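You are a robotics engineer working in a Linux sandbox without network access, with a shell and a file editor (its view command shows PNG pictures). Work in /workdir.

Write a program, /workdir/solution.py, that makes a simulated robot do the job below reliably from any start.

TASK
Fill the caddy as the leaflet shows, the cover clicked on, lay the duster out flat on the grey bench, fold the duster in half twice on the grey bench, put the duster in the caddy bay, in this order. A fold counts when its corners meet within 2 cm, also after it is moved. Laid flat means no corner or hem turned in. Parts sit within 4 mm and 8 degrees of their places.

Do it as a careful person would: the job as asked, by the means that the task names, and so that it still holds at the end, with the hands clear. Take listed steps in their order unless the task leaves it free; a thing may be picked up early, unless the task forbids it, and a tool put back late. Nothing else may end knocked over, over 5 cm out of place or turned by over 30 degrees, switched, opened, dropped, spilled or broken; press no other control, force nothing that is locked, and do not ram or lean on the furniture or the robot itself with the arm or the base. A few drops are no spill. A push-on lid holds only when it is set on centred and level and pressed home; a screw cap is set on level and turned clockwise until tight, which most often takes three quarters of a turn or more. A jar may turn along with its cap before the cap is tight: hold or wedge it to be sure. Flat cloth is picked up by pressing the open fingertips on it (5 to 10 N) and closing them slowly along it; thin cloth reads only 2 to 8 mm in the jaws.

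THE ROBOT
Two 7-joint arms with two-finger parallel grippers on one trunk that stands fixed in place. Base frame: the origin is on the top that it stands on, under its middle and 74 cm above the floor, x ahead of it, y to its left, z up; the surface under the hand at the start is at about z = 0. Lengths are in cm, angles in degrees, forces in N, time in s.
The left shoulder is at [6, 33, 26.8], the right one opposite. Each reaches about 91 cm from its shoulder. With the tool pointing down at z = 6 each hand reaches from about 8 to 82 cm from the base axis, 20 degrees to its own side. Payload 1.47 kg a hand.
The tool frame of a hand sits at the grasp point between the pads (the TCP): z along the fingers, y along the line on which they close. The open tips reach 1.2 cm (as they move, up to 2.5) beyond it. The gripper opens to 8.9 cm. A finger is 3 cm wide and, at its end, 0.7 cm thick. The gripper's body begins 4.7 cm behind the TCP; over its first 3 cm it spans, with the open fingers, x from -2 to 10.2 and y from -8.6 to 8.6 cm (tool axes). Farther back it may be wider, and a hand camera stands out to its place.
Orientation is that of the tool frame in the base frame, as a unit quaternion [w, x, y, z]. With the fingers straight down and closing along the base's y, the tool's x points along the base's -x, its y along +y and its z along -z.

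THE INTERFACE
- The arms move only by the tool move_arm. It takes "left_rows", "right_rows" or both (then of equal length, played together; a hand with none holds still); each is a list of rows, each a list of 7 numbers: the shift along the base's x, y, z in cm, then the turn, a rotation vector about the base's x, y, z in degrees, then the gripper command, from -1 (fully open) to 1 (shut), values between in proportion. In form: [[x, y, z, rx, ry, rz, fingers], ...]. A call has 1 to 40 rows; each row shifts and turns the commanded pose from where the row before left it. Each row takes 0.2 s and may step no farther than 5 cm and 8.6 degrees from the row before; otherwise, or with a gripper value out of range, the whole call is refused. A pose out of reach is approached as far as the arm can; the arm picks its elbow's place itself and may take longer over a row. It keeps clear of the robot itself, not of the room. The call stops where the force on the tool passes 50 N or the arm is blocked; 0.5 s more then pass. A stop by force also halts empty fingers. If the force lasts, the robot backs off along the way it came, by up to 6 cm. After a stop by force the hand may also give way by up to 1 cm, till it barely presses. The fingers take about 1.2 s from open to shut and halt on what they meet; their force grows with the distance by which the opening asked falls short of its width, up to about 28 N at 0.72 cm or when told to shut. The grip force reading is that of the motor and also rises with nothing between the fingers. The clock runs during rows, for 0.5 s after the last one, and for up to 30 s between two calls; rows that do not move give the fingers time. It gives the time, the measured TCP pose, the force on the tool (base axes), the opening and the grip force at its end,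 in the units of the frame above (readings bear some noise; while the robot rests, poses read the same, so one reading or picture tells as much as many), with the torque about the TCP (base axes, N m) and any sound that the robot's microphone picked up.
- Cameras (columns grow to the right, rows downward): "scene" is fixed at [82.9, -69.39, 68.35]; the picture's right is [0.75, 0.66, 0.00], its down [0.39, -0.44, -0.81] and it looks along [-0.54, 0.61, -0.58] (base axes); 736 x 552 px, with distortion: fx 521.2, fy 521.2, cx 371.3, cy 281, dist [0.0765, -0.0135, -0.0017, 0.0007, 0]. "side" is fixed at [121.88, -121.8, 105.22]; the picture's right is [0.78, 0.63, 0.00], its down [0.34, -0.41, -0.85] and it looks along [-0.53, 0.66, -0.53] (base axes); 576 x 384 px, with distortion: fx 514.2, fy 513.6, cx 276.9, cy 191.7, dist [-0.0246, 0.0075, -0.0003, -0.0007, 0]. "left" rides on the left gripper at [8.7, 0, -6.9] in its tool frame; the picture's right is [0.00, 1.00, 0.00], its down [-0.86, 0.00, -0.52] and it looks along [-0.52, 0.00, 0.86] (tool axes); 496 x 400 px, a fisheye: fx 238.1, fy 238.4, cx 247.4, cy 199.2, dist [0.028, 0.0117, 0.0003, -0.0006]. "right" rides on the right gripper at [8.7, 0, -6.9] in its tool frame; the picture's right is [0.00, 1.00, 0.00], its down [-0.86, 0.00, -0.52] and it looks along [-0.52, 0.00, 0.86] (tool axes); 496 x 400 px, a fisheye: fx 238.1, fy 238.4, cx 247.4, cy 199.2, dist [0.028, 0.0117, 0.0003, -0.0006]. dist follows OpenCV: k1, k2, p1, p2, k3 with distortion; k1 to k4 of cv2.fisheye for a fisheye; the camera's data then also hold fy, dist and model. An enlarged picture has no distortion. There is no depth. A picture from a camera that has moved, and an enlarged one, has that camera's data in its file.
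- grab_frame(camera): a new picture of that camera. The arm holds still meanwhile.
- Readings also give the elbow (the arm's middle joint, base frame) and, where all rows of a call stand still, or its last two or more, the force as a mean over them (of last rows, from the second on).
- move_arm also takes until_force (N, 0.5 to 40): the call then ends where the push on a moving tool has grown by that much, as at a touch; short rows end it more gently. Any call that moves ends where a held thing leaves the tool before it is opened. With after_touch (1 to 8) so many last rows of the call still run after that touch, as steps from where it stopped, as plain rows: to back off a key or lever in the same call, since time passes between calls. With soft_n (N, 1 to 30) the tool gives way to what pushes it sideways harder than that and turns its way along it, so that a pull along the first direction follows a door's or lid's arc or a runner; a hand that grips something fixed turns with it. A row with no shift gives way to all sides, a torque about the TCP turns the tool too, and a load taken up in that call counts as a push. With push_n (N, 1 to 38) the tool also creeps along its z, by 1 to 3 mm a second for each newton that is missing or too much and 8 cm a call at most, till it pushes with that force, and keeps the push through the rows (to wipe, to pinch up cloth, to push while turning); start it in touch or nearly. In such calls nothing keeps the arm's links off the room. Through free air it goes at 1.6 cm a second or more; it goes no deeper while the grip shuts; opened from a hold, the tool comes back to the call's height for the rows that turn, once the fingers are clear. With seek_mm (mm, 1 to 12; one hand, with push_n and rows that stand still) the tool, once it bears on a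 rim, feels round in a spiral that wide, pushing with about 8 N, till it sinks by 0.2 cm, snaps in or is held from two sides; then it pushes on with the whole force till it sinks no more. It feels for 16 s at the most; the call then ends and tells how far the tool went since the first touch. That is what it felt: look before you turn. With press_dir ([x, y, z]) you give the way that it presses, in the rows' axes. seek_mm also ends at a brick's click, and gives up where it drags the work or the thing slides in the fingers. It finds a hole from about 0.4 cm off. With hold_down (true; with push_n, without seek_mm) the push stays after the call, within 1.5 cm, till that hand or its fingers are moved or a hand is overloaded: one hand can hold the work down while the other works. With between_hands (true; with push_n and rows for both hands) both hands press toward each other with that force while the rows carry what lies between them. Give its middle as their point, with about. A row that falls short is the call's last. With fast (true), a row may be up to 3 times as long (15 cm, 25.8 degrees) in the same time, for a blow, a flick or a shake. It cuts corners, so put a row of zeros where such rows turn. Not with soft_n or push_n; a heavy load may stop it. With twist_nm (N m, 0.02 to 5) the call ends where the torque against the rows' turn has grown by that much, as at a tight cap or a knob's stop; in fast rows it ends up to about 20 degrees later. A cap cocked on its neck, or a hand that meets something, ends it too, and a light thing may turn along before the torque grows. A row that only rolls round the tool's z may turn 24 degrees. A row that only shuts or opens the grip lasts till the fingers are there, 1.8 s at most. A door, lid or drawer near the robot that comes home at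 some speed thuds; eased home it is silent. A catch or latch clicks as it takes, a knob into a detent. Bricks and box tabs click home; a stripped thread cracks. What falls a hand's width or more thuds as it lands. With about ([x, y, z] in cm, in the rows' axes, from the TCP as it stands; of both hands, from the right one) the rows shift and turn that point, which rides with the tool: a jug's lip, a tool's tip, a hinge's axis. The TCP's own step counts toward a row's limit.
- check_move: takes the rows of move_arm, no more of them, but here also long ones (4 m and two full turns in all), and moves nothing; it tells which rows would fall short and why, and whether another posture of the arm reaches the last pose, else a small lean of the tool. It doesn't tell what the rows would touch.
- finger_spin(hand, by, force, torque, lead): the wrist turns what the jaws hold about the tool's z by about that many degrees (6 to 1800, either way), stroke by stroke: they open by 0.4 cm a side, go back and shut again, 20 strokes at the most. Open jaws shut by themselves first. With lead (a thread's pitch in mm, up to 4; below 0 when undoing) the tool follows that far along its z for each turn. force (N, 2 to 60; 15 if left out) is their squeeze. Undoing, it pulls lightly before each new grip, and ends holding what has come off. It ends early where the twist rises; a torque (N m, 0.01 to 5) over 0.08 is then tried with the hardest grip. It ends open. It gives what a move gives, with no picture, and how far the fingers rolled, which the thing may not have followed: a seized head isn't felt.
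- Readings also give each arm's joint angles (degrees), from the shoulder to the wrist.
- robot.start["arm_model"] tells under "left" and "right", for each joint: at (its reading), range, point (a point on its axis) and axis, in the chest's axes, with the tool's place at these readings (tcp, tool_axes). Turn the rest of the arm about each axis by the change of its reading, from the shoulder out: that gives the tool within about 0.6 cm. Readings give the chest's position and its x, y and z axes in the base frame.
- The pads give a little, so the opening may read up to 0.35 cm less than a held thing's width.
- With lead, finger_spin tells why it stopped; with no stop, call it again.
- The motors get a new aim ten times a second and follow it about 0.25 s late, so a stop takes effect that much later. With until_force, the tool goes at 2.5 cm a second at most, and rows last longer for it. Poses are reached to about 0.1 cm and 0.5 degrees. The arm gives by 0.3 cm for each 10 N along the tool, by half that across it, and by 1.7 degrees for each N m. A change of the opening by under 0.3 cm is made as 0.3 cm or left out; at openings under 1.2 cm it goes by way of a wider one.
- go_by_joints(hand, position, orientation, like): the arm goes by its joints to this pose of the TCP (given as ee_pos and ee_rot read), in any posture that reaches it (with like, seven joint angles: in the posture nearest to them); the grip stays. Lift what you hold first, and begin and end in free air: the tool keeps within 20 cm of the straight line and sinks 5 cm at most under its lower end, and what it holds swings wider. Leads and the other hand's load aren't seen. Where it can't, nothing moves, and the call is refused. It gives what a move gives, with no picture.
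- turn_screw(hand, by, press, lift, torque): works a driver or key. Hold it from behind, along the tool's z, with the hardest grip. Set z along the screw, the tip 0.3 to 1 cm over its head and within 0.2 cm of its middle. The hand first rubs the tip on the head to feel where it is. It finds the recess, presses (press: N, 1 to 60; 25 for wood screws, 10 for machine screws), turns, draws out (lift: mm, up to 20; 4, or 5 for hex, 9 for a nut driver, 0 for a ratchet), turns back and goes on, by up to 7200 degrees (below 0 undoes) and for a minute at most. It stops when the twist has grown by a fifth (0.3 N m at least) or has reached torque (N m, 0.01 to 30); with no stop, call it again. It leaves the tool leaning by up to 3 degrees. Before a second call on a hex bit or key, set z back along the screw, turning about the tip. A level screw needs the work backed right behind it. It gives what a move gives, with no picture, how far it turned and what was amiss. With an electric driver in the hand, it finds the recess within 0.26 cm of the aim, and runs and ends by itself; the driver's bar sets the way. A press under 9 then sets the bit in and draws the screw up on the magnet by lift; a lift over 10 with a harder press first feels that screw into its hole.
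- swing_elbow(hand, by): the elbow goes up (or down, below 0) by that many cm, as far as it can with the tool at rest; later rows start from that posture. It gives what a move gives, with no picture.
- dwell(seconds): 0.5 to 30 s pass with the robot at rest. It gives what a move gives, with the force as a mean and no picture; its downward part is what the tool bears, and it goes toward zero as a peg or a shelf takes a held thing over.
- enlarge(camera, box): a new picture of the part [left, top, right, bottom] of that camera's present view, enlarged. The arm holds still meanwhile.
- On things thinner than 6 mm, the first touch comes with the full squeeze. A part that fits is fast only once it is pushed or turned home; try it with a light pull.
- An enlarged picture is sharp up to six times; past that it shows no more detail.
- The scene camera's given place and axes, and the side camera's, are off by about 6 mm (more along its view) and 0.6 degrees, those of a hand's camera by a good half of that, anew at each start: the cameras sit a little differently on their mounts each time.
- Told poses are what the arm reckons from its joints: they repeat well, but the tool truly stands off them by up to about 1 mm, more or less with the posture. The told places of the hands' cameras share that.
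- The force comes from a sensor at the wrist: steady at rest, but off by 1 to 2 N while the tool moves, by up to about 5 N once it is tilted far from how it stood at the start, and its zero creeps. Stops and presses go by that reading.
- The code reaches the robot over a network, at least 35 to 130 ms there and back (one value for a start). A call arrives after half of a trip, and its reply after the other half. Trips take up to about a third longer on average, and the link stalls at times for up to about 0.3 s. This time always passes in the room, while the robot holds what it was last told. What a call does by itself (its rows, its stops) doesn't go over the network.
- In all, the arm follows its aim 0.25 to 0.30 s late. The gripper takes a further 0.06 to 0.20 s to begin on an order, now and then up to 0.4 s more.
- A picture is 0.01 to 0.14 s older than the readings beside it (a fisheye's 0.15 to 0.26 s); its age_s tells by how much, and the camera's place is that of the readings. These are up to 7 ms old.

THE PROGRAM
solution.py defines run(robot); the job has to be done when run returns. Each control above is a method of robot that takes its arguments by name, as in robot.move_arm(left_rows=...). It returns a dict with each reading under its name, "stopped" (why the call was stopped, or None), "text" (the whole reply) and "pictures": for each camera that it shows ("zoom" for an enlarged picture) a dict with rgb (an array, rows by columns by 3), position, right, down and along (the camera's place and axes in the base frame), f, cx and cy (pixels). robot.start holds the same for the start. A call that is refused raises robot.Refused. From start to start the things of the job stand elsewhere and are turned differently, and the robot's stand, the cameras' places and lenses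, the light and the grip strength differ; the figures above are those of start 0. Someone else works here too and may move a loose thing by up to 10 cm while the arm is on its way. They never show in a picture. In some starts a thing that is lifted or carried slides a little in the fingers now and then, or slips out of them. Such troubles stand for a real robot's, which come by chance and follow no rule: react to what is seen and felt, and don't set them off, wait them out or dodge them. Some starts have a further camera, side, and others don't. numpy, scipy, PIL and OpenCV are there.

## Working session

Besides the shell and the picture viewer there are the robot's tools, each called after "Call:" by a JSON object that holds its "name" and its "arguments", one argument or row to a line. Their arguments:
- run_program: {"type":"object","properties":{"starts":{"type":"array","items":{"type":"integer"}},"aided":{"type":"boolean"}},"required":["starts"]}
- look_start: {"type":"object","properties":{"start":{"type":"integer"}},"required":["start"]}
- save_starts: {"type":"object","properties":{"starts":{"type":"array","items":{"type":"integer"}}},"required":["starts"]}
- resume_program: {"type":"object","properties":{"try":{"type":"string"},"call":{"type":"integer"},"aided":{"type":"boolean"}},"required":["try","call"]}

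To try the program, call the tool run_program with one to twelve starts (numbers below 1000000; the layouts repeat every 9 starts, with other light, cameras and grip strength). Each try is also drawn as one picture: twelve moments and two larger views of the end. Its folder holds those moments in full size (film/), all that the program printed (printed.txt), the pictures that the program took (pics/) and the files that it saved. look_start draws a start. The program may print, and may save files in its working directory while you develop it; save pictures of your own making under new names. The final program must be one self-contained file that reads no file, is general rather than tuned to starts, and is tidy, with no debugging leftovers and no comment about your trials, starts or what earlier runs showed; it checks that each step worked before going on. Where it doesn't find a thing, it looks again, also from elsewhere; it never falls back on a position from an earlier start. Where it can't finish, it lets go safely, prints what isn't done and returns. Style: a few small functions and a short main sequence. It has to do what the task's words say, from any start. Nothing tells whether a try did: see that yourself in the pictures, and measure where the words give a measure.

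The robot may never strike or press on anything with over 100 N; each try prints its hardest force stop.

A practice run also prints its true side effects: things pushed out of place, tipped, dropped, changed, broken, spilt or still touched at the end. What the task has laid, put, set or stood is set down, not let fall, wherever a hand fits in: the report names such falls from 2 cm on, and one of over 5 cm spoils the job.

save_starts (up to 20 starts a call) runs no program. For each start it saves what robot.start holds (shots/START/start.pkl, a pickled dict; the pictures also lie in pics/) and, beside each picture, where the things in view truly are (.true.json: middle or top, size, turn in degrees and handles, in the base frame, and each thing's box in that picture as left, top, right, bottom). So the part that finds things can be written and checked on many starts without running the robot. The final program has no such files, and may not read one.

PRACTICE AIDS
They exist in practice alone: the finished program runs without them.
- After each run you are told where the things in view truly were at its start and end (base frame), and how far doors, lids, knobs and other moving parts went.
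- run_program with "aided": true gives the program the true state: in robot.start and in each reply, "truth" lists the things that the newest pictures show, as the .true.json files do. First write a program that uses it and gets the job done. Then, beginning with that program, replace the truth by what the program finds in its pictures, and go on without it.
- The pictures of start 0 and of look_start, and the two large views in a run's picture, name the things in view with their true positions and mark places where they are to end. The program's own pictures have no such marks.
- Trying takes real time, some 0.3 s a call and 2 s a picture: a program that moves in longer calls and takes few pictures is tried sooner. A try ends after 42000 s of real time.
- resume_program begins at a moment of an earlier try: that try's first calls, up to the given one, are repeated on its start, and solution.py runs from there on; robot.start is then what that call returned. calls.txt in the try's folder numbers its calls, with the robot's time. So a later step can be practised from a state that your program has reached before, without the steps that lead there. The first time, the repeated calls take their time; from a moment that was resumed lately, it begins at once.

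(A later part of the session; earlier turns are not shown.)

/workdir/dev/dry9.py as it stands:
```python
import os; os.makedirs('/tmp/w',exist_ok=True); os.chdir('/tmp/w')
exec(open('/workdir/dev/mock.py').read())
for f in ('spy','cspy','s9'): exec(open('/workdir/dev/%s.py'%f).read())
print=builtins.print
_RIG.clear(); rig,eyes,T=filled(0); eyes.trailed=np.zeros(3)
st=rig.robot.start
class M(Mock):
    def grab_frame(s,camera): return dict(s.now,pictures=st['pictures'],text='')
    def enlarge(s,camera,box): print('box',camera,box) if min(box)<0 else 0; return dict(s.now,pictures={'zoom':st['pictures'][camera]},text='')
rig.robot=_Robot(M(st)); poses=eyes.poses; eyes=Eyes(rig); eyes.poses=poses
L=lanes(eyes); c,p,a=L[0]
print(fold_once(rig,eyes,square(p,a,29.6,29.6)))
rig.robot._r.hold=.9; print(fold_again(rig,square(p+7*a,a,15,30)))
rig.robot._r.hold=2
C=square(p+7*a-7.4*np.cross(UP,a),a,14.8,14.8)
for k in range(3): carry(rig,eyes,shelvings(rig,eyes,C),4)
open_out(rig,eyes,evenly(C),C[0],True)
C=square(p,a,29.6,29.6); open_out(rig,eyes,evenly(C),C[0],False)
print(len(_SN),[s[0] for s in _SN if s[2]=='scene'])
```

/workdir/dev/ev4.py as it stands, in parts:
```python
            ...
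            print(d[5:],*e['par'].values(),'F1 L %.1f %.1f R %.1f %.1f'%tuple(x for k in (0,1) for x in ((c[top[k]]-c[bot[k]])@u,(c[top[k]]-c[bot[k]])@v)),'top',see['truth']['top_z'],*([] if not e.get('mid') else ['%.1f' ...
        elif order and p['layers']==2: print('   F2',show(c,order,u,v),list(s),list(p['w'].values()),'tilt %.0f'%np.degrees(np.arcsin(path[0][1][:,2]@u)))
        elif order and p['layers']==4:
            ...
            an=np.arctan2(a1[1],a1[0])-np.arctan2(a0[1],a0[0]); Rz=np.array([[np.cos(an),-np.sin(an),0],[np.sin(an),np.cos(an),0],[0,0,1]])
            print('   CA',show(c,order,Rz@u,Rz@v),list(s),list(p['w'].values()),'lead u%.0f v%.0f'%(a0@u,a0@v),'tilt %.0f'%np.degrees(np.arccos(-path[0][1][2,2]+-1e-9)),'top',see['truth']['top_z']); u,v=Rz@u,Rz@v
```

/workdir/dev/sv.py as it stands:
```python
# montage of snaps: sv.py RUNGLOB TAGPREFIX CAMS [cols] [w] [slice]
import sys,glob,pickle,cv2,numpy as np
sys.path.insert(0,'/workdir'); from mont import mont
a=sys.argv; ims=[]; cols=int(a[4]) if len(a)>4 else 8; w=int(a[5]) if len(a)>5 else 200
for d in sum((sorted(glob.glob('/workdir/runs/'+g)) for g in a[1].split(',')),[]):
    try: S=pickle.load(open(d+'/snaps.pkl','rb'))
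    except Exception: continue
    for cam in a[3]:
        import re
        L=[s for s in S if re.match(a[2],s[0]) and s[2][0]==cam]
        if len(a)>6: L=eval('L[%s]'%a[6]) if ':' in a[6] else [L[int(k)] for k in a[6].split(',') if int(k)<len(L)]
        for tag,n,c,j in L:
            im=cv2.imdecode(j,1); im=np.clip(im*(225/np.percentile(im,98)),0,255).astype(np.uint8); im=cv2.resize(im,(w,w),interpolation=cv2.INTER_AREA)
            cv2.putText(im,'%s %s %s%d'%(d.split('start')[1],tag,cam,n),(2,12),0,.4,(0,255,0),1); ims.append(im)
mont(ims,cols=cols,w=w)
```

Call:
{"name": "run_program", "arguments": {
  "starts": [105,106,107,108,109,110,111,112,113,114,115,116],
  "aided": true
}}

```text
start 105: the program ran to its end; ended at 922 s after 470 calls; force stops 0; side effects: none; picture: runs/056_start105/film.png
truly, at the start (base frame, cm): pump bottle middle [31.4, -32.9, 6.6], turned 83.0 degrees; slim black marker middle [32.9, -21.0, 6.9], turned 83.0 degrees; slim orange marker middle [32.2, -26.5, 6.9], turned 83.0 degrees; red eraser middle [42.5, -25.3, 2.5], turned 83.0 degrees; pump cover middle [41.2, -35.2, 2.6], turned 83.0 degrees; duster middle [27.4, 2.8, 2.0], its own corners [[36.1, 7.5, 0.3], [35.7, -2.5, 0.4], [17.6, -3.1, 0.3], [26.1, 14.9, 0.6]], 29% lying open; grey bench top [12.6, -2.0, 0.0], turned -90.0 degrees; caddy bay top [37.6, 39.0, 0.6], turned 90.0 degrees; small parts board middle [37.0, -28.6, 1.9], turned 83.0 degrees; cleaning caddy middle [37.6, 35.0, 2.0], turned 90.0 degrees
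truly, at the end (base frame, cm): pump bottle middle [30.6, 25.2, 6.3], turned 128.0 degrees; slim black marker middle [36.2, 23.0, 6.2], turned 102.0 degrees; slim orange marker middle [36.2, 27.3, 6.2], turned 93.0 degrees; red eraser middle [43.0, 25.3, 2.2], turned 0.0 degrees; pump cover middle [30.6, 25.2, 10.8], turned 75.0 degrees; duster middle [40.5, -4.6, 0.8], its own corners [[57.2, 7.1, -0.9], [50.0, -14.0, 0.3], [21.9, -13.5, 0.9], [44.3, -11.4, 0.3]], 52% lying open; grey bench top [12.6, -2.0, 0.0], turned -90.0 degrees; caddy bay top [37.5, 39.2, 0.6], turned 90.0 degrees; board eraser middle [68.0, 64.6, 25.9], turned 0.0 degrees; small parts board middle [37.0, -28.6, 1.9], turned 83.0 degrees

start 106: the program ran to its end; ended at 1349 s after 660 calls; force stops 0; side effects: none; picture: runs/056_start106/film.png
truly, at the start (base frame, cm): pump bottle middle [32.2, -34.4, 6.6], turned 109.0 degrees; slim black marker middle [28.4, -23.0, 6.9], turned 109.0 degrees; slim orange marker middle [30.2, -28.2, 6.9], turned 109.0 degrees; red eraser middle [38.8, -22.7, 2.5], turned 109.0 degrees; pump cover middle [42.0, -32.2, 2.6], turned 109.0 degrees; duster middle [27.4, 2.8, 2.0], its own corners [[36.1, 7.5, 0.3], [35.7, -2.5, 0.4], [17.6, -3.1, 0.3], [26.1, 14.9, 0.6]], 29% lying open; grey bench top [12.6, -2.0, 0.0], turned -90.0 degrees; caddy bay top [37.6, 39.0, 0.6], turned 90.0 degrees; small parts board middle [35.4, -28.1, 1.9], turned 109.0 degrees; cleaning caddy middle [37.6, 35.0, 2.0], turned 90.0 degrees
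truly, at the end (base frame, cm): pump bottle middle [30.4, 24.9, 6.3], turned 111.0 degrees; slim black marker middle [36.0, 22.6, 6.2], turned 106.0 degrees; slim orange marker middle [36.1, 26.9, 6.2], turned 97.0 degrees; red eraser middle [42.9, 24.8, 2.2], turned -1.0 degrees; pump cover middle [30.4, 24.9, 10.8], turned 117.0 degrees; duster middle [38.8, 3.7, 0.3], its own corners [[26.8, 20.3, 0.6], [22.3, -9.0, 0.3], [51.7, -12.3, 0.3], [55.1, 16.0, 0.3]], 99% lying open; grey bench top [12.6, -2.0, 0.0], turned -90.0 degrees; caddy bay top [37.4, 38.8, 0.6], turned 89.0 degrees; cleaning caddy middle [37.4, 34.8, 2.0], turned 89.0 degrees
Setback (folding and stowing the duster): no safe way for the arms

start 107: the program ran to its end; ended at 1233 s after 635 calls; force stops 0; side effects: none; picture: runs/056_start107/film.png
truly, at the start (base frame, cm): pump bottle middle [30.0, -21.3, 6.6], turned 84.0 degrees; slim black marker middle [31.3, -9.4, 6.9], turned 84.0 degrees; slim orange marker middle [30.7, -14.8, 6.9], turned 84.0 degrees; red eraser middle [40.9, -13.5, 2.5], turned 84.0 degrees; pump cover middle [39.8, -23.4, 2.6], turned 84.0 degrees; duster middle [27.4, 12.8, 2.0], its own corners [[36.1, 17.5, 0.3], [35.7, 7.5, 0.4], [17.7, 6.9, 0.3], [26.1, 24.9, 0.6]], 29% lying open; grey bench top [12.6, 8.0, 0.0], turned -90.0 degrees; caddy bay top [37.6, 49.0, 0.6], turned 90.0 degrees; cleaning caddy middle [37.6, 45.0, 2.0], turned 90.0 degrees; small parts board middle [35.5, -16.9, 1.9], turned 84.0 degrees
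truly, at the end (base frame, cm): pump bottle middle [30.7, 35.1, 6.3], turned 108.0 degrees; slim black marker middle [36.4, 32.8, 6.2], turned 13.0 degrees; slim orange marker middle [36.4, 37.2, 6.2], turned 91.0 degrees; red eraser middle [43.2, 35.2, 2.2], turned 0.0 degrees; pump cover middle [30.7, 35.1, 10.8], turned 79.0 degrees; duster middle [32.8, 10.1, 0.3], its own corners [[45.6, -6.7, 0.3], [16.1, -2.6, 0.3], [20.4, 26.9, 0.6], [49.8, 22.4, 0.4]], 100% lying open; grey bench top [12.6, 8.0, 0.0], turned -90.0 degrees; caddy bay top [37.6, 49.1, 0.6], turned 90.0 degrees; cleaning caddy middle [37.6, 45.1, 2.0], turned 90.0 degrees
Setback (folding and stowing the duster): the pinch missed the cloth

start 108: the program ran to its end; ended at 1150 s after 582 calls; force stops 0; side effects: none; picture: runs/056_start108/film.png
truly, at the start (base frame, cm): pump bottle middle [33.5, -36.5, 6.6], turned 111.0 degrees; slim black marker middle [29.2, -25.3, 6.9], turned 111.0 degrees; slim orange marker middle [31.2, -30.4, 6.9], turned 111.0 degrees; red eraser middle [39.7, -24.6, 2.5], turned 111.0 degrees; pump cover middle [43.2, -33.9, 2.6], turned 111.0 degrees; duster middle [27.4, 2.8, 2.0], its own corners [[36.1, 7.5, 0.3], [35.7, -2.5, 0.4], [17.6, -3.1, 0.3], [26.1, 14.9, 0.6]], 29% lying open; grey bench top [12.6, -2.0, 0.0], turned -90.0 degrees; caddy bay top [37.6, 39.0, 0.6], turned 90.0 degrees; small parts board middle [36.4, -30.1, 1.9], turned 111.0 degrees; cleaning caddy middle [37.6, 35.0, 2.0], turned 90.0 degrees
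truly, at the end (base frame, cm): pump bottle middle [31.0, 25.0, 6.3], turned 124.0 degrees; slim black marker middle [36.6, 22.8, 6.2], turned 120.0 degrees; slim orange marker middle [36.6, 27.1, 6.2], turned 119.0 degrees; red eraser middle [43.4, 25.1, 2.2], turned 180.0 degrees; pump cover middle [31.0, 25.0, 10.8], turned 123.0 degrees; duster middle [33.2, -1.4, 0.4], its own corners [[20.0, 14.3, 0.4], [24.5, -14.0, 0.3], [44.9, -17.9, 0.3], [49.2, 11.4, 0.5]], 90% lying open; grey bench top [12.6, -2.0, 0.0], turned -90.0 degrees; caddy bay top [37.7, 39.1, 0.6], turned 90.0 degrees
Setback (folding and stowing the duster): no safe way for the arms
Setback (folding and stowing the duster): no safe way for the arms

start 109: the program ran to its end; ended at 1300 s after 652 calls; force stops 0; side effects: none; picture: runs/056_start109/film.png
truly, at the start (base frame, cm): pump bottle middle [30.6, -30.1, 6.6], turned 98.0 degrees; slim black marker middle [28.9, -18.2, 6.9], turned 98.0 degrees; slim orange marker middle [29.7, -23.7, 6.9], turned 98.0 degrees; red eraser middle [39.3, -19.8, 2.5], turned 98.0 degrees; pump cover middle [40.6, -29.8, 2.6], turned 98.0 degrees; duster middle [27.4, 2.8, 2.0], its own corners [[36.1, 7.5, 0.3], [35.7, -2.5, 0.4], [17.6, -3.1, 0.3], [26.1, 14.9, 0.6]], 29% lying open; grey bench top [12.6, -2.0, 0.0], turned -90.0 degrees; caddy bay top [37.6, 39.0, 0.6], turned 90.0 degrees; small parts board middle [34.8, -24.5, 1.9], turned 98.0 degrees; cleaning caddy middle [37.6, 35.0, 2.0], turned 90.0 degrees
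truly, at the end (base frame, cm): pump bottle middle [31.0, 24.6, 6.3], turned 100.0 degrees; slim black marker middle [36.5, 22.3, 6.2], turned 101.0 degrees; slim orange marker middle [36.6, 26.6, 6.2], turned 93.0 degrees; red eraser middle [43.4, 24.6, 2.2], turned 0.0 degrees; pump cover middle [31.0, 24.6, 10.8], turned 84.0 degrees; duster middle [34.7, 2.9, 0.3], its own corners [[20.1, 17.8, 0.3], [49.7, 17.4, 0.5], [49.8, -11.8, 0.4], [20.0, -12.1, 0.3]], 100% lying open; grey bench top [12.6, -2.0, 0.0], turned -90.0 degrees; caddy bay top [37.8, 38.6, 0.6], turned 90.0 degrees; board eraser middle [68.0, 64.6, 25.9], turned 0.0 degrees

start 110: the program ran to its end; ended at 1343 s after 661 calls; force stops 0; side effects: none; picture: runs/056_start110/film.png
truly, at the start (base frame, cm): pump bottle middle [6.8, -17.0, 6.6], turned 52.0 degrees; slim black marker middle [14.2, -7.5, 6.9], turned 52.0 degrees; slim orange marker middle [10.8, -11.9, 6.9], turned 52.0 degrees; red eraser middle [20.2, -16.1, 2.5], turned 52.0 degrees; pump cover middle [14.0, -23.9, 2.6], turned 52.0 degrees; duster middle [28.5, 10.9, 2.0], its own corners [[37.9, 8.1, 0.3], [30.5, 1.3, 0.4], [17.4, 13.6, 0.3], [36.1, 20.4, 0.6]], 29% lying open; grey bench top [14.6, 18.0, 0.0], turned -135.0 degrees; caddy bay top [61.2, 29.3, 0.6], turned 45.0 degrees; cleaning caddy middle [58.4, 26.4, 2.0], turned 45.0 degrees; small parts board middle [13.8, -16.1, 1.9], turned 52.0 degrees
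truly, at the end (base frame, cm): pump bottle middle [46.6, 24.1, 6.3], turned 56.0 degrees; slim black marker middle [49.0, 18.5, 6.2], turned 90.0 degrees; slim orange marker middle [52.0, 21.5, 6.2], turned 39.0 degrees; red eraser middle [55.4, 15.4, 2.2], turned -45.0 degrees; pump cover middle [46.6, 24.1, 10.8], turned 49.0 degrees; duster middle [34.6, 2.1, 0.9], its own corners [[45.2, 2.4, 0.3], [30.0, 15.7, 5.7], [49.9, 2.5, 0.3], [33.0, -15.0, 0.3]], 51% lying open; grey bench top [14.6, 18.0, 0.0], turned -135.0 degrees; caddy bay top [61.3, 29.2, 0.6], turned 45.0 degrees; small parts board middle [13.8, -16.1, 1.9], turned 52.0 degrees
Setback (finding the caddy and the board): the board is not in sight
Setback (finding the caddy and the board): the board is not in sight

start 111: the program ran to its end; ended at 1776 s after 759 calls; force stops 0; side effects: none; picture: runs/056_start111/film.png
truly, at the start (base frame, cm): pump bottle middle [8.9, -11.6, 6.6], turned 19.0 degrees; slim black marker middle [20.2, -7.6, 6.9], turned 19.0 degrees; slim orange marker middle [15.0, -9.4, 6.9], turned 19.0 degrees; red eraser middle [20.7, -18.1, 2.5], turned 19.0 degrees; pump cover middle [11.2, -21.4, 2.6], turned 19.0 degrees; duster middle [28.4, 10.9, 2.0], its own corners [[37.9, 8.1, 0.3], [30.5, 1.3, 0.4], [17.4, 13.6, 0.3], [36.1, 20.4, 0.6]], 29% lying open; grey bench top [14.6, 18.0, 0.0], turned -135.0 degrees; caddy bay top [61.2, 29.3, 0.6], turned 45.0 degrees; cleaning caddy middle [58.4, 26.5, 2.0], turned 45.0 degrees; small parts board middle [15.2, -14.7, 1.9], turned 19.0 degrees
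truly, at the end (base frame, cm): pump bottle middle [46.4, 24.0, 6.3], turned 32.0 degrees; slim black marker middle [48.6, 18.4, 6.2], turned -45.0 degrees; slim orange marker middle [51.7, 21.4, 6.2], turned 7.0 degrees; red eraser middle [55.1, 15.3, 2.2], turned -45.0 degrees; pump cover middle [46.4, 24.0, 10.8], turned 30.0 degrees; duster middle [61.1, 26.9, 2.5], its own corners [[60.7, 18.6, 0.9], [61.4, 18.0, 3.2], [61.2, 17.8, 2.3], [61.3, 18.1, 1.5]], 21% lying open; grey bench top [14.6, 18.0, 0.0], turned -135.0 degrees; caddy bay top [61.0, 29.0, 0.6], turned 45.0 degrees; cleaning caddy middle [58.2, 26.2, 2.0], turned 45.0 degrees; board eraser middle [100.8, 25.9, 25.9], turned -45.0 degrees
Setback (folding and stowing the duster): it slipped out of the fingers
Setback (folding and stowing the duster): no safe way for the arms
Setback (folding and stowing the duster): no safe way for the arms
Setback (folding and stowing the duster): no safe way for the arms
Setback (folding and stowing the duster): no safe way for the arms
Setback (folding and stowing the duster): no safe way for the arms
Setback (folding and stowing the duster): no safe way for the arms
Setback (folding and stowing the duster): no safe way for the arms
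Not done: folding and stowing the duster

start 112: the program ran to its end; ended at 1134 s after 548 calls; force stops 0; side effects: none; picture: runs/056_start112/film.png
truly, at the start (base frame, cm): pump bottle middle [30.5, -35.4, 6.6], turned 86.0 degrees; slim black marker middle [31.3, -23.5, 6.9], turned 86.0 degrees; slim orange marker middle [30.9, -28.9, 6.9], turned 86.0 degrees; red eraser middle [41.1, -27.1, 2.5], turned 86.0 degrees; pump cover middle [40.4, -37.1, 2.6], turned 86.0 degrees; duster middle [27.4, 2.8, 2.0], its own corners [[36.1, 7.5, 0.3], [35.7, -2.5, 0.4], [17.6, -3.1, 0.3], [26.1, 14.9, 0.6]], 29% lying open; caddy bay top [37.6, 39.0, 0.6], turned 90.0 degrees; small parts board middle [35.8, -30.8, 1.9], turned 86.0 degrees; cleaning caddy middle [37.6, 35.0, 2.0], turned 90.0 degrees
truly, at the end (base frame, cm): pump bottle middle [30.6, 25.0, 6.3], turned 87.0 degrees; slim black marker middle [36.2, 22.6, 6.2], turned 104.0 degrees; slim orange marker middle [36.2, 26.9, 6.2], turned 94.0 degrees; red eraser middle [43.1, 24.9, 2.2], turned 0.0 degrees; pump cover middle [30.6, 25.0, 10.8], turned 95.0 degrees; duster middle [40.8, 5.2, 2.3], its own corners [[43.5, -1.9, 0.3], [41.9, 0.3, 0.3], [41.0, 4.1, 0.3], [49.6, 0.6, 0.3]], 19% lying open; grey bench top [12.6, -2.0, 0.0], turned -90.0 degrees; caddy bay top [37.5, 38.9, 0.6], turned 90.0 degrees; cleaning caddy middle [37.5, 34.9, 2.0], turned 90.0 degrees
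Setback (folding and stowing the duster): no safe way for the arms
Setback (folding and stowing the duster): no safe way for the arms
Setback (folding and stowing the duster): it slipped out of the fingers

start 113: the program ran to its end; ended at 1290 s after 647 calls; force stops 0; side effects: none; picture: runs/056_start113/film.png
truly, at the start (base frame, cm): pump bottle middle [32.1, -33.4, 6.6], turned 84.0 degrees; slim black marker middle [33.4, -21.5, 6.9], turned 84.0 degrees; slim orange marker middle [32.8, -26.9, 6.9], turned 84.0 degrees; red eraser middle [43.0, -25.5, 2.5], turned 84.0 degrees; pump cover middle [41.9, -35.4, 2.6], turned 84.0 degrees; duster middle [27.4, 2.8, 2.0], its own corners [[36.1, 7.5, 0.3], [35.7, -2.5, 0.4], [17.6, -3.1, 0.3], [26.1, 14.9, 0.6]], 29% lying open; grey bench top [12.6, -2.0, 0.0], turned -90.0 degrees; caddy bay top [37.6, 39.0, 0.6], turned 90.0 degrees; small parts board middle [37.6, -29.0, 1.9], turned 84.0 degrees; cleaning caddy middle [37.6, 35.0, 2.0], turned 90.0 degrees
truly, at the end (base frame, cm): pump bottle middle [30.6, 24.7, 6.3], turned 129.0 degrees; slim black marker middle [36.2, 22.4, 6.2], turned 103.0 degrees; slim orange marker middle [36.2, 26.7, 6.2], turned 103.0 degrees; red eraser middle [43.0, 24.7, 2.2], turned 0.0 degrees; pump cover middle [30.6, 24.7, 10.8], turned 73.0 degrees; duster middle [49.4, 0.1, 1.4], its own corners [[55.1, -13.7, 0.4], [47.4, 13.9, 4.7], [48.9, 14.9, 1.8], [54.8, -12.3, 2.3]], 33% lying open; grey bench top [12.6, -2.0, 0.0], turned -90.0 degrees; caddy bay top [37.5, 38.6, 0.6], turned 90.0 degrees

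start 114: the program ran to its end; ended at 1405 s after 672 calls; force stops 0; side effects: none; picture: runs/056_start114/film.png
truly, at the start (base frame, cm): pump bottle middle [31.4, -32.9, 6.6], turned 83.0 degrees; slim black marker middle [32.9, -21.0, 6.9], turned 83.0 degrees; slim orange marker middle [32.2, -26.5, 6.9], turned 83.0 degrees; red eraser middle [42.5, -25.3, 2.5], turned 83.0 degrees; pump cover middle [41.2, -35.2, 2.6], turned 83.0 degrees; duster middle [27.4, 2.8, 2.0], its own corners [[36.1, 7.5, 0.3], [35.7, -2.5, 0.4], [17.6, -3.1, 0.3], [26.1, 14.9, 0.6]], 29% lying open; grey bench top [12.6, -2.0, 0.0], turned -90.0 degrees; caddy bay top [37.6, 39.0, 0.6], turned 90.0 degrees; small parts board middle [37.0, -28.6, 1.9], turned 83.0 degrees; cleaning caddy middle [37.6, 35.0, 2.0], turned 90.0 degrees
truly, at the end (base frame, cm): pump bottle middle [31.3, 24.9, 6.3], turned 81.0 degrees; slim black marker middle [36.9, 22.6, 6.2], turned 98.0 degrees; slim orange marker middle [36.9, 27.0, 6.2], turned 89.0 degrees; red eraser middle [43.7, 25.0, 2.2], turned 0.0 degrees; pump cover middle [31.3, 24.9, 10.8], turned 108.0 degrees; duster middle [41.2, -2.0, 0.3], its own corners [[56.1, -11.5, -4.7], [50.7, 16.2, 0.6], [24.3, 8.5, 0.5], [31.7, -19.7, 2.0]], 94% lying open; grey bench top [12.6, -2.0, 0.0], turned -90.0 degrees; caddy bay top [38.1, 39.0, 0.6], turned 90.0 degrees; small parts board middle [38.7, -29.0, 1.9], turned 79.0 degrees
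Setback (placing the cover): the cover has moved
Setback (folding and stowing the duster): no safe way for the arms
Setback (folding and stowing the duster): the pinch missed the cloth

start 115: the program ran to its end; ended at 1232 s after 591 calls; force stops 0; side effects: none; picture: runs/056_start115/film.png
truly, at the start (base frame, cm): pump bottle middle [32.2, -34.4, 6.6], turned 109.0 degrees; slim black marker middle [28.4, -23.0, 6.9], turned 109.0 degrees; slim orange marker middle [30.2, -28.2, 6.9], turned 109.0 degrees; red eraser middle [38.8, -22.7, 2.5], turned 109.0 degrees; pump cover middle [42.0, -32.2, 2.6], turned 109.0 degrees; duster middle [27.4, 2.8, 2.0], its own corners [[36.1, 7.5, 0.3], [35.7, -2.5, 0.4], [17.6, -3.1, 0.3], [26.1, 14.9, 0.6]], 29% lying open; grey bench top [12.6, -2.0, 0.0], turned -90.0 degrees; caddy bay top [37.6, 39.0, 0.6], turned 90.0 degrees; small parts board middle [35.4, -28.1, 1.9], turned 109.0 degrees; cleaning caddy middle [37.6, 35.0, 2.0], turned 90.0 degrees
truly, at the end (base frame, cm): pump bottle middle [30.8, 25.0, 6.3], turned 95.0 degrees; slim black marker middle [36.4, 22.7, 6.2], turned 105.0 degrees; slim orange marker middle [36.4, 27.0, 6.2], turned 101.0 degrees; red eraser middle [43.1, 25.1, 2.2], turned 0.0 degrees; pump cover middle [30.8, 25.0, 10.8], turned 100.0 degrees; duster middle [42.7, -2.2, 1.4], its own corners [[45.1, 3.7, 0.3], [50.3, 12.9, 0.3], [51.5, -11.4, 0.3], [45.9, -12.8, 0.3]], 34% lying open; grey bench top [12.6, -2.0, 0.0], turned -90.0 degrees; caddy bay top [37.6, 39.0, 0.6], turned 90.0 degrees
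Setback (folding and stowing the duster): no safe way for the arms
Setback (folding and stowing the duster): no safe way for the arms

start 116: the program ran to its end; ended at 1013 s after 487 calls; force stops 0; side effects: none; picture: runs/056_start116/film.png
truly, at the start (base frame, cm): pump bottle middle [30.0, -21.3, 6.6], turned 84.0 degrees; slim black marker middle [31.3, -9.4, 6.9], turned 84.0 degrees; slim orange marker middle [30.7, -14.8, 6.9], turned 84.0 degrees; red eraser middle [40.9, -13.5, 2.5], turned 84.0 degrees; pump cover middle [39.8, -23.4, 2.6], turned 84.0 degrees; duster middle [27.4, 12.8, 2.0], its own corners [[36.1, 17.5, 0.3], [35.7, 7.5, 0.4], [17.7, 6.9, 0.3], [26.1, 24.9, 0.6]], 29% lying open; grey bench top [12.6, 8.0, 0.0], turned -90.0 degrees; caddy bay top [37.6, 49.0, 0.6], turned 90.0 degrees; cleaning caddy middle [37.6, 45.0, 2.0], turned 90.0 degrees; small parts board middle [35.5, -16.9, 1.9], turned 84.0 degrees
truly, at the end (base frame, cm): pump bottle middle [31.6, 35.3, 6.3], turned 70.0 degrees; slim black marker middle [37.3, 33.0, 6.2], turned 14.0 degrees; slim orange marker middle [37.2, 37.3, 6.2], turned 89.0 degrees; red eraser middle [44.1, 35.3, 2.2], turned 1.0 degrees; pump cover middle [31.6, 35.3, 10.8], turned 83.0 degrees; duster middle [45.7, 9.7, 1.4], its own corners [[51.0, -3.7, 0.5], [48.4, 11.7, 0.8], [52.4, 19.0, 0.3], [34.8, 2.8, 0.3]], 38% lying open; grey bench top [12.6, 8.0, 0.0], turned -90.0 degrees; caddy bay top [38.3, 49.3, 0.6], turned 91.0 degrees
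```

```bash
cd /workdir; grep -h END runs/056*/log.txt | tr '\n' ' '; echo; sed -i "s/print('   CA',/print('   CA',*e['par'].values(),/; s/list(s),list(p\['w'\].values()),'lead u%.0f v%.0f'%(a0@u,a0@v),'tilt %.0f'%np.degrees(np.arccos(-path\[0\]\[1\]\[2,2\]+-1e-9)),/*p['w'].values(),'open',see['truth']['lies_open'],/; s/list(s),list(p\['w'\].values()),'tilt/*p['w'].values(),'tilt/" dev/ev4.py; python3 dev/ev4.py '056*'; python3 dev/ev6.py '056*'
```

```text
[922 #470] END real 1690 [1349 #660] END real 3062 [1233 #635] END real 2688 [1150 #582] END real 2247 [1300 #652] END real 2914 [1343 #661] END real 2865 [1776 #759] END real 3679 [1134 #548] END real 2236 [1289 #647] END real 3068 [1405 #672] END real 2977 [1232 #591] END real 2534 [1013 #487] END real 1846 
056_start105 V2 F1 L -1.0 1.5 R 0.9 0.6 top 3.4
056_start106 V2 F1 L -0.2 0.5 R -1.6 0.5 top 2.5
   F2 -1.4, 0.5,0.9| -0.8, 0.4,1.3| -0.4,-0.4,2.0| max 1.5 1.16 tilt 0
   CA A  4.1,-1.4,0.9|  4.8,-1.1,1.3|  5.1,-1.6,1.7| max 5.4 2.2 open 0.19 top 6.7
   CA B  1.0,-0.6,2.2|  1.0, 0.4,2.9|  1.5,-0.7,3.3| max 1.7 2.52 open 0.19 top 6.6
   CA C  2.3, 0.2,1.0|  2.1, 2.9,1.0|  3.2, 2.4,1.6| max 4.0 2.41 open 0.19 top 6.5
056_start107 V0 F1 L -1.4 0.7 R -1.0 0.4 top 2.1
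   F2 -1.2, 0.3,0.9| -2.2, 1.4,1.2| -0.4,-0.1,1.7| max 2.7 1.04 tilt 0
   CA A -1.1, 0.3,1.5| -2.3, 1.2,1.9| -0.4,-0.4,2.0| max 2.6 2.03 open 0.24 top 5.0
   CA B -1.1, 0.0,1.5| -2.1, 0.6,1.9| -0.4,-0.6,1.9| max 2.2 2.11 open 0.21 top 6.4
   CA C -1.0,-0.0,1.5| -2.2, 0.5,2.0| -0.1,-0.8,2.1| max 2.5 2.43 open 0.23 top 6.0
056_start108 V2 F1 L -4.0 0.9 R -3.5 0.5 top 3.0
   F2 -2.3, 0.8,1.3| -5.5,-0.4,3.9| -0.1,-1.2,3.8| max 5.5 0.93 tilt 0
   CA B  0.2, 0.9,1.4| -4.5,-0.3,3.0| -0.6,-0.6,2.9| max 4.8 1.83 open 0.24 top 4.9
056_start109 V0 F1 L -0.0 0.9 R -2.5 0.7 top 2.6
   F2 -1.9, 0.5,0.8| -0.6,-0.0,0.9| -0.4,-0.3,1.9| max 2.0 0.92 tilt -12
   CA A -1.5, 0.2,1.5|  0.6,-0.7,1.8|  1.1,-1.2,2.2| max 3.0 2.16 open 0.23 top 5.8
   CA B -1.6, 0.2,1.5| -0.2, 0.1,1.5|  0.3, 0.0,2.1| max 1.9 2.69 open 0.2 top 6.8
   CA C -2.3,-0.1,1.5| -0.3,-0.2,1.5|  0.1,-0.3,2.2| max 2.5 2.35 open 0.22 top 6.4
056_start110 V2 F1 L 1.0 0.7 R -0.6 0.1 top 2.2
   F2 -0.7, 0.3,1.0| -0.7, 1.0,1.6| -1.3,-0.2,2.2| max 1.3 0.81 tilt 0
   CA C -0.7, 0.1,1.5| -0.7, 0.7,2.1| -0.6,-0.7,2.7| max 1.3 2.04 open 0.24 top 5.3
   CA A  7.5, 0.2,0.9|  7.5, 1.1,1.6|  7.9,-0.5,2.3| max 7.9 2.29 open 0.23 top 5.2
   CA B  6.2,-0.1,0.9|  6.5, 0.2,2.4|  6.3,-0.9,2.4| max 6.5 2.59 open 0.21 top 5.9
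056_start111 V2 F1 L 0.1 1.1 R -0.6 0.3 top 2.6
   F2 -0.6, 0.1,0.9| -0.8, 0.5,1.4| -0.4, 0.1,2.2| max 0.9 1.04 tilt 0
   CA A  2.1,-0.3,1.2|  2.3, 0.1,1.9|  2.8,-0.3,2.7| max 2.8 2.2 open 0.25 top 4.1
   CA B  0.7,-0.0,1.4|  0.7, 0.3,2.0|  1.3,-0.2,2.7| max 1.4 2.16 open 0.2 top 5.9
   CA C  0.8, 0.2,1.5|  0.8, 0.5,2.3|  0.9, 0.2,3.2| max 0.9 2.56 open 0.21 top 5.6
056_start112 V0 F1 L -0.4 0.8 R -0.7 0.6 top 2.7
   F2 -0.7, 0.4,1.0| -0.7, 0.6,1.6| -0.1,-0.4,2.4| max 1.2 0.92 tilt 0
   CA B -0.2,-0.1,1.7| -0.4, 0.5,2.2|  0.1,-1.0,3.1| max 1.6 2.0 open 0.22 top 5.5
056_start113 V2 F1 L -2.5 0.5 R -0.5 0.3 top 3.2
   F2 -0.5, 0.2,0.9| -1.5, 0.2,3.3| -1.2,-0.2,4.4| max 1.5 1.08 tilt 0
   CA A  4.7,-1.2,0.9|  5.2,-0.9,1.4|  4.7,-1.3,2.2| max 5.3 2.16 open 0.19 top 6.4
   CA B  2.7,-0.9,1.2|  3.1, 0.2,1.8|  3.2,-0.7,2.6| max 3.3 2.64 open 0.19 top 6.1
   CA C  8.4, 0.8,1.0|  8.7, 1.9,1.6|  9.3, 0.4,2.1| max 9.3 2.4 open 0.2 top 5.9
056_start114 V2 F1 L -0.1 0.8 R -1.1 0.3 top 2.2
   F2 -1.0, 0.5,1.0| -0.6, 0.8,1.6| -0.1,-0.1,2.3| max 1.1 0.99 tilt 0
   CA B -1.2, 0.5,1.6| -0.6, 0.8,2.3|  0.3,-0.7,3.0| max 1.9 2.08 open 0.2 top 6.0
   CA C  3.8, 0.3,0.9|  4.7, 1.1,1.3|  4.9, 0.1,1.9| max 4.9 2.41 open 0.19 top 6.6
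   CA A -0.6,-1.0,0.9| 10.7, 2.9,1.1| 11.2, 1.8,1.9| max 12.1 2.71 open 0.21 top 6.3
056_start115 V0 F1 L -0.6 0.2 R -0.5 0.1 top 1.7
   F2 -0.5,-0.0,0.9| -1.0, 1.5,0.9|  0.0,-0.3,2.0| max 2.1 1.08 tilt 0
   CA B -1.1,-0.0,1.5| -1.0, 1.2,1.8| -0.6, 0.2,2.9| max 1.6 2.24 open 0.24 top 5.9
056_start116 V2 F1 L -0.9 1.3 R 0.6 1.0 top 3.0
105 a -0  | l bot  0.1 -0.0 top -0.8  1.5 z1.1 w0.61 cam+1 t  0/  0 | r bot  0.3 -0.7 top  1.3 -0.1 z1.9 w0.75 cam-1 t  0/  0 spine -11.6
106 a -1  | l bot  0.4  0.1 top  0.2  0.6 z0.9 w0.48 cam-1 t  0/-12 | r bot  2.6 -1.1 top  1.0 -0.5 z0.8 w0.48 cam-1 t  0/  0 spine -14.0
107 a -8  | l bot  3.6  1.4 top  2.2  2.0 z1.1 w0.72 cam+1 t  0/-12 | r bot  1.3  0.5 top  0.2  0.8 z0.9 w0.61 cam-1 t  0/  0 spine -13.1
108 a  0  | l bot  2.3  0.5 top -1.7  1.2 z0.9 w0.52 cam+1 t  0/  0 | r bot  1.5 -0.2 top -2.0  0.2 z0.8 w0.55 cam+1 t  0/  0 spine -12.1
109 a -0  | l bot  0.2  0.1 top  0.2  1.0 z0.9 w0.44 cam+1 t  0/-12 | r bot  1.7 -0.9 top -0.8 -0.1 z0.8 w0.48 cam-1 t  0/  0 spine -14.5
110 a-60  | l bot -0.4  0.6 top  0.6  1.2 z0.8 w0.48 cam-1 t  0/  0 | r bot  1.0 -0.3 top  0.5 -0.2 z1.1 w0.48 cam+1 t  0/  0 spine -14.3
111 a-45  | l bot  0.8 -0.0 top  0.9  1.0 z1.0 w0.43 cam+1 t-24/-24 | r bot  1.2 -0.4 top  0.6 -0.1 z1.1 w0.48 cam-1 t  0/  0 spine -13.9
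112 a -0  | l bot  1.6  0.9 top  1.2  1.7 z0.9 w0.43 cam+1 t  0/-12 | r bot  0.9 -0.5 top  0.2  0.1 z1.1 w0.43 cam+1 t  0/ 12 spine -14.2
113 a -1  | l bot  2.4  0.7 top -0.1  1.2 z0.9 w0.48 cam+1 t  0/  0 | r bot  0.9 -0.2 top  0.4  0.1 z0.9 w0.48 cam+1 t  0/  0 spine -13.6
114 a -0  | l bot  0.2  0.5 top  0.1  1.3 z0.9 w0.59 cam+1 t  0/  0 | r bot  1.6 -0.2 top  0.5  0.2 z1.2 w0.63 cam+1 t  0/  0 spine -14.4
115 a -0  | l bot  0.2 -0.7 top -0.4 -0.5 z1.0 w0.49 cam+1 t  0/-12 | r bot  0.8 -1.1 top  0.3 -1.0 z1.1 w0.49 cam+1 t  0/  0 spine -14.7
116 a -7  | l bot -0.4  0.3 top -1.4  1.5 z1.1 w0.78 cam+1 t  0/  0 | r bot -2.9 -0.9 top -2.4  0.2 z1.3 w0.48 cam+1 t  0/  0 spine -14.4
```

```bash
cd /workdir; python3 dev/sv.py '056_start108,056_start109,056_start115' f lr 8 200; cp /tmp/m.png /tmp/m1.png; for s in 105 108 109 116; do grep -E "CORNER|SNAP f" runs/056_start$s/log.txt | cut -c1-150 | sed -n '1,5p;10p'; done
```

```text
[607 #317] CORNER [48.85 14.76] [48.38 16.34] c0:1.9
[607 #318] CORNER [ 48.75 -14.84] [ 47.15 -15.75] c3:2.8
[609 #322] SNAP fV2 [44.3 12.6  4. ] [ 44.6 -14.    4. ] [[47.0,15.1,0.3],[45.0,13.1,2.9],[44.7,-15.7,4.1],[44.6,-14.7,0.3]]
[610 #326] SNAP fV2 [43.5 12.5  1.6] [ 43.9 -14.    1.6] [[46.9,15.0,0.3],[44.6,13.0,1.0],[43.9,-15.7,1.6],[44.6,-14.7,0.3]]
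[611 #330] SNAP fV2 [43.6 12.4  1.3] [ 43.9 -13.9   1.2] [[47.0,15.0,0.3],[44.8,13.0,0.8],[44.0,-15.6,1.2],[44.7,-14.7,0.3]]
[628 #350] SNAP fV2 [43.7 12.5 -0.1] [ 43.9 -14.    0. ] [[48.6,15.0,0.3],[47.9,13.4,0.7],[49.3,-14.9,1.5],[49.0,-14.3,0.2]]
[719 #354] CORNER [48.72 14.87] [49.45 15.18] c2:0.5
[719 #355] CORNER [ 48.88 -14.73] [ 49.18 -15.04] c1:0.4
[721 #359] SNAP fV2 [44.8 12.7  4. ] [ 45.  -13.9   3.9] [[45.1,-15.3,3.7],[48.9,-14.9,0.3],[49.0,14.9,0.3],[45.6,14.0,2.5]]
[723 #363] SNAP fV2 [44.1 12.5  1.6] [ 44.3 -13.9   1.7] [[44.4,-15.3,1.4],[48.5,-14.9,0.3],[49.4,14.9,0.3],[45.5,13.9,0.8]]
[724 #367] SNAP fV2 [44.2 12.6  1.4] [ 44.4 -13.9   1.1] [[44.5,-15.3,0.9],[48.6,-14.9,0.3],[49.7,14.9,0.3],[45.7,13.9,0.7]]
[741 #387] SNAP fV2 [44.3 12.5  0. ] [ 44.5 -13.9  -0.2] [[46.8,-15.0,0.4],[50.4,-14.6,0.3],[51.0,14.6,0.3],[47.0,13.7,0.6]]
[780 #365] CORNER [47.88 17.73] [47.68 18.45] c3:0.7
[780 #366] CORNER [ 47.72 -11.87] [ 48.36 -11.82] c2:0.4
[781 #370] SNAP fV0 [41.6 16.   3.5] [ 42.6 -10.7   3.4] [[42.6,17.4,2.5],[43.3,-12.1,1.8],[48.1,-11.5,0.3],[47.1,18.1,0.3]]
[783 #374] SNAP fV0 [42.6 16.   2. ] [ 43.5 -10.7   2. ] [[43.6,17.4,1.1],[44.1,-12.1,0.6],[48.4,-11.4,0.3],[47.1,18.1,0.3]]
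[784 #378] SNAP fV0 [42.7 15.9  1. ] [ 43.6 -10.7   0.9] [[43.9,17.3,0.7],[45.0,-12.1,0.5],[48.8,-11.3,0.3],[47.2,18.0,0.3]]
[802 #398] SNAP fV0 [42.5 16.1  0.1] [ 43.6 -10.7  -0.1] [[48.0,17.1,1.2],[47.0,-11.9,0.9],[49.5,-11.0,0.4],[48.1,17.9,0.3]]
[702 #334] CORNER [49.44 23.21] [49.84 23.44] c0:0.5
[702 #335] CORNER [45.99 -6.19] [43.71 -5.82] c3:3.0
[703 #339] SNAP fV2 [44.9 21.7  3.9] [39.8 -4.4  4. ] [[49.5,23.1,0.3],[45.1,23.3,3.7],[39.8,-5.6,4.0],[40.8,-5.0,0.3]]
[705 #343] SNAP fV2 [44.1 21.8  1.7] [39.1 -4.4  1.5] [[49.0,23.3,0.3],[44.4,23.4,1.4],[39.0,-5.6,1.6],[40.2,-4.8,0.3]]
[706 #347] SNAP fV2 [44.2 21.8  0.9] [39.2 -4.3  1. ] [[48.5,23.2,0.3],[44.5,23.4,0.7],[39.2,-5.5,1.0],[40.4,-4.8,0.2]]
[724 #367] SNAP fV2 [44.3 21.7 -0.1] [39.3 -4.4 -0. ] [[49.0,23.1,0.3],[47.9,21.9,0.8],[43.3,-6.2,0.6],[43.0,-5.0,0.1]]
```

View /tmp/m1.png

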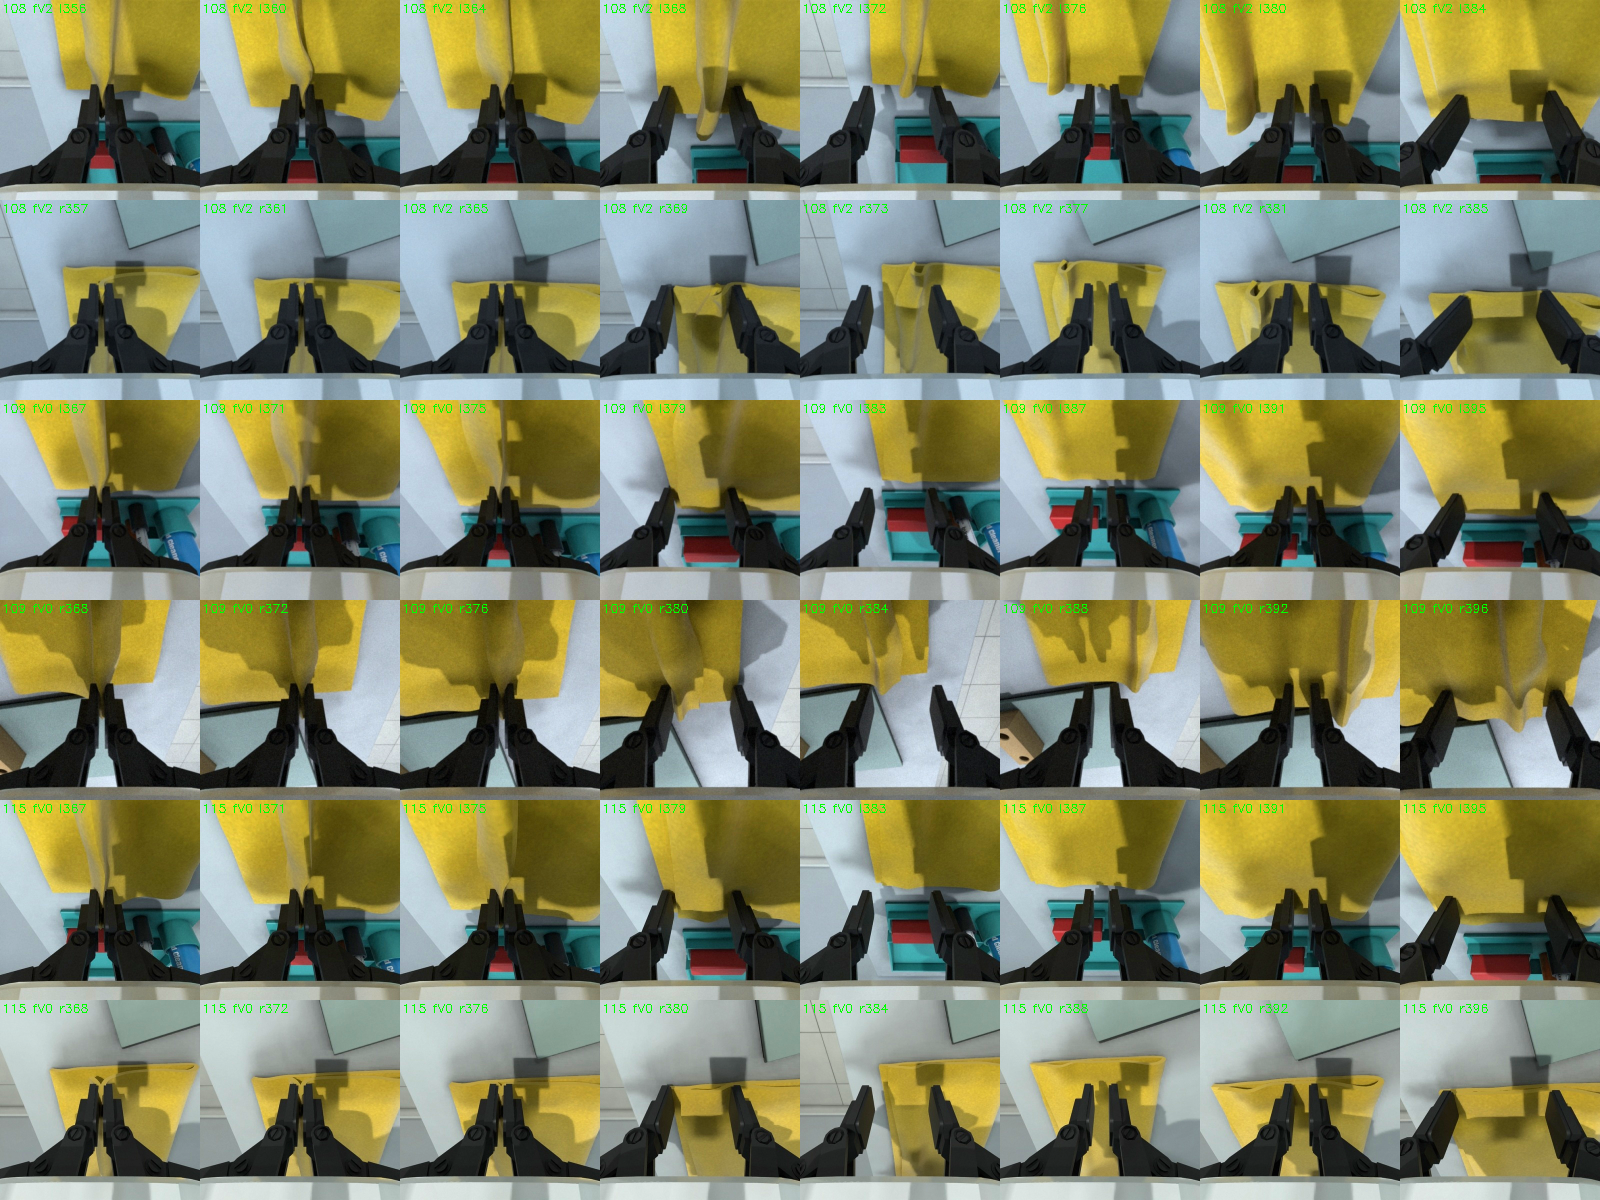

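```bash
cd /workdir; python3 dev/sv.py '056_start106,056_start109,056_start110,056_start112,056_start114' c0 ls 10 170; for s in 106 110 112 114; do grep -B1 -E "SNAP c0" runs/056_start$s/log.txt | grep -v "^--" | cut -c1-140 | tail -6; done
```

```text
[913 #453] SNAP c0A [38.  42.2  5.6] [[35.9,45.4,3.2],[36.8,45.8,2.4],[39.7,46.4,0.9],[35.5,44.7,3.8]]
[914 #456] SNAP c0A [39.8 42.2  3.2] [[36.9,45.0,2.3],[36.9,45.2,1.8],[39.9,46.5,0.9],[36.8,44.3,2.9]]
[914 #457]   move_arm {'until_force': 3} l [39.99 42.23  5.56] F[-0.4  0.7  3.7] w1.96 stopped in row 3 (left hand): the force on the tool c
[916 #459] SNAP c0A [40.  42.2  3.2] [[37.1,44.9,2.3],[37.2,45.3,1.7],[40.1,46.5,0.9],[37.0,44.3,2.8]]
[916 #460]   move_arm {'push_n': 4, 'press_dir': [0, 0, -1]} l [36.54 42.26  3.87] F[0.5 0.3 1.4] w8.76 
[922 #462] SNAP c0A [36.6 42.3  1.5] [[34.9,45.3,1.1],[35.8,45.3,0.9],[39.9,46.4,0.9],[34.2,44.6,1.7]]
[918 #454] SNAP c0C [59.4 26.6  4.8] [[57.8,22.5,4.5],[57.3,23.6,3.8],[57.3,23.8,2.1],[58.8,23.6,4.7]]
[919 #457] SNAP c0C [58.2 27.9  2.9] [[56.6,23.7,2.7],[56.0,24.9,1.9],[56.5,24.6,0.8],[57.6,24.9,2.9]]
[919 #458]   move_arm {'until_force': 3} l [58.22 27.89  5.01] F[ 0.6 -0.3  1.3] w1.96 stopped in row 3 (left hand): the force on the tool c
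[921 #460] SNAP c0C [58.2 27.9  2.6] [[56.6,23.8,2.4],[56.1,25.0,1.5],[56.6,24.5,0.8],[57.7,24.9,2.6]]
[921 #461]   move_arm {'push_n': 4, 'press_dir': [0, 0, -1]} l [60.62 25.55  3.23] F[-0.4  0.1  3. ] w8.81 
[927 #463] SNAP c0C [60.6 25.6  0.8] [[59.2,21.1,2.3],[59.6,21.6,1.5],[60.2,21.1,0.9],[60.2,22.0,3.0]]
[803 #421] SNAP c0B [37.7 35.8  3.4] [[42.6,31.5,2.3],[42.7,32.0,1.7],[42.9,32.0,1.1],[43.2,33.1,3.3]]
[804 #424] SNAP c0B [38.3 35.8  2.7] [[43.3,31.6,2.5],[43.5,32.1,1.9],[43.7,32.1,1.0],[43.7,33.2,3.6]]
[804 #425]   move_arm {'until_force': 3} l [38.32 35.81  4.92] F[ 0.6 -0.1  2.7] w1.92 stopped in row 3 (left hand): the force on the tool c
[806 #427] SNAP c0B [38.3 35.8  2.5] [[43.5,31.8,2.5],[43.7,32.3,1.9],[44.0,32.2,1.0],[43.5,33.4,3.7]]
[806 #428]   move_arm {'push_n': 4, 'press_dir': [0, 0, -1]} l [35.   35.83  3.6 ] F[ 0.5 -0.5  2.3] w8.67 
[812 #430] SNAP c0B [35.  35.8  1.2] [[43.7,31.7,2.4],[44.0,32.2,1.9],[44.2,32.1,1.0],[43.7,33.3,3.9]]
[1026 #484] SNAP c0B [38.4 35.8  3.5] [[43.5,31.4,2.3],[42.8,31.6,1.6],[44.0,32.2,0.9],[44.3,32.8,3.2]]
[1028 #487] SNAP c0B [39.1 35.9  2.8] [[44.4,31.6,2.5],[43.8,31.7,1.7],[45.0,32.3,0.9],[44.8,33.2,3.8]]
[1028 #488]   move_arm {'until_force': 3} l [39.24 35.87  5.15] F[0.4 0.3 2.8] w1.95 stopped in row 3 (left hand): the force on the tool cha
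[1029 #490] SNAP c0B [39.3 35.9  2.8] [[44.6,31.6,2.5],[44.0,31.7,1.7],[45.2,32.3,0.9],[45.0,33.3,3.8]]
[1029 #491]   move_arm {'push_n': 4, 'press_dir': [0, 0, -1]} l [35.8  35.86  3.73] F[ 0.4 -0.1  2.9] w8.71 
[1035 #493] SNAP c0B [35.8 35.9  1.3] [[44.6,31.5,2.5],[44.1,31.7,1.7],[45.3,32.3,0.9],[45.2,33.2,3.7]]
```

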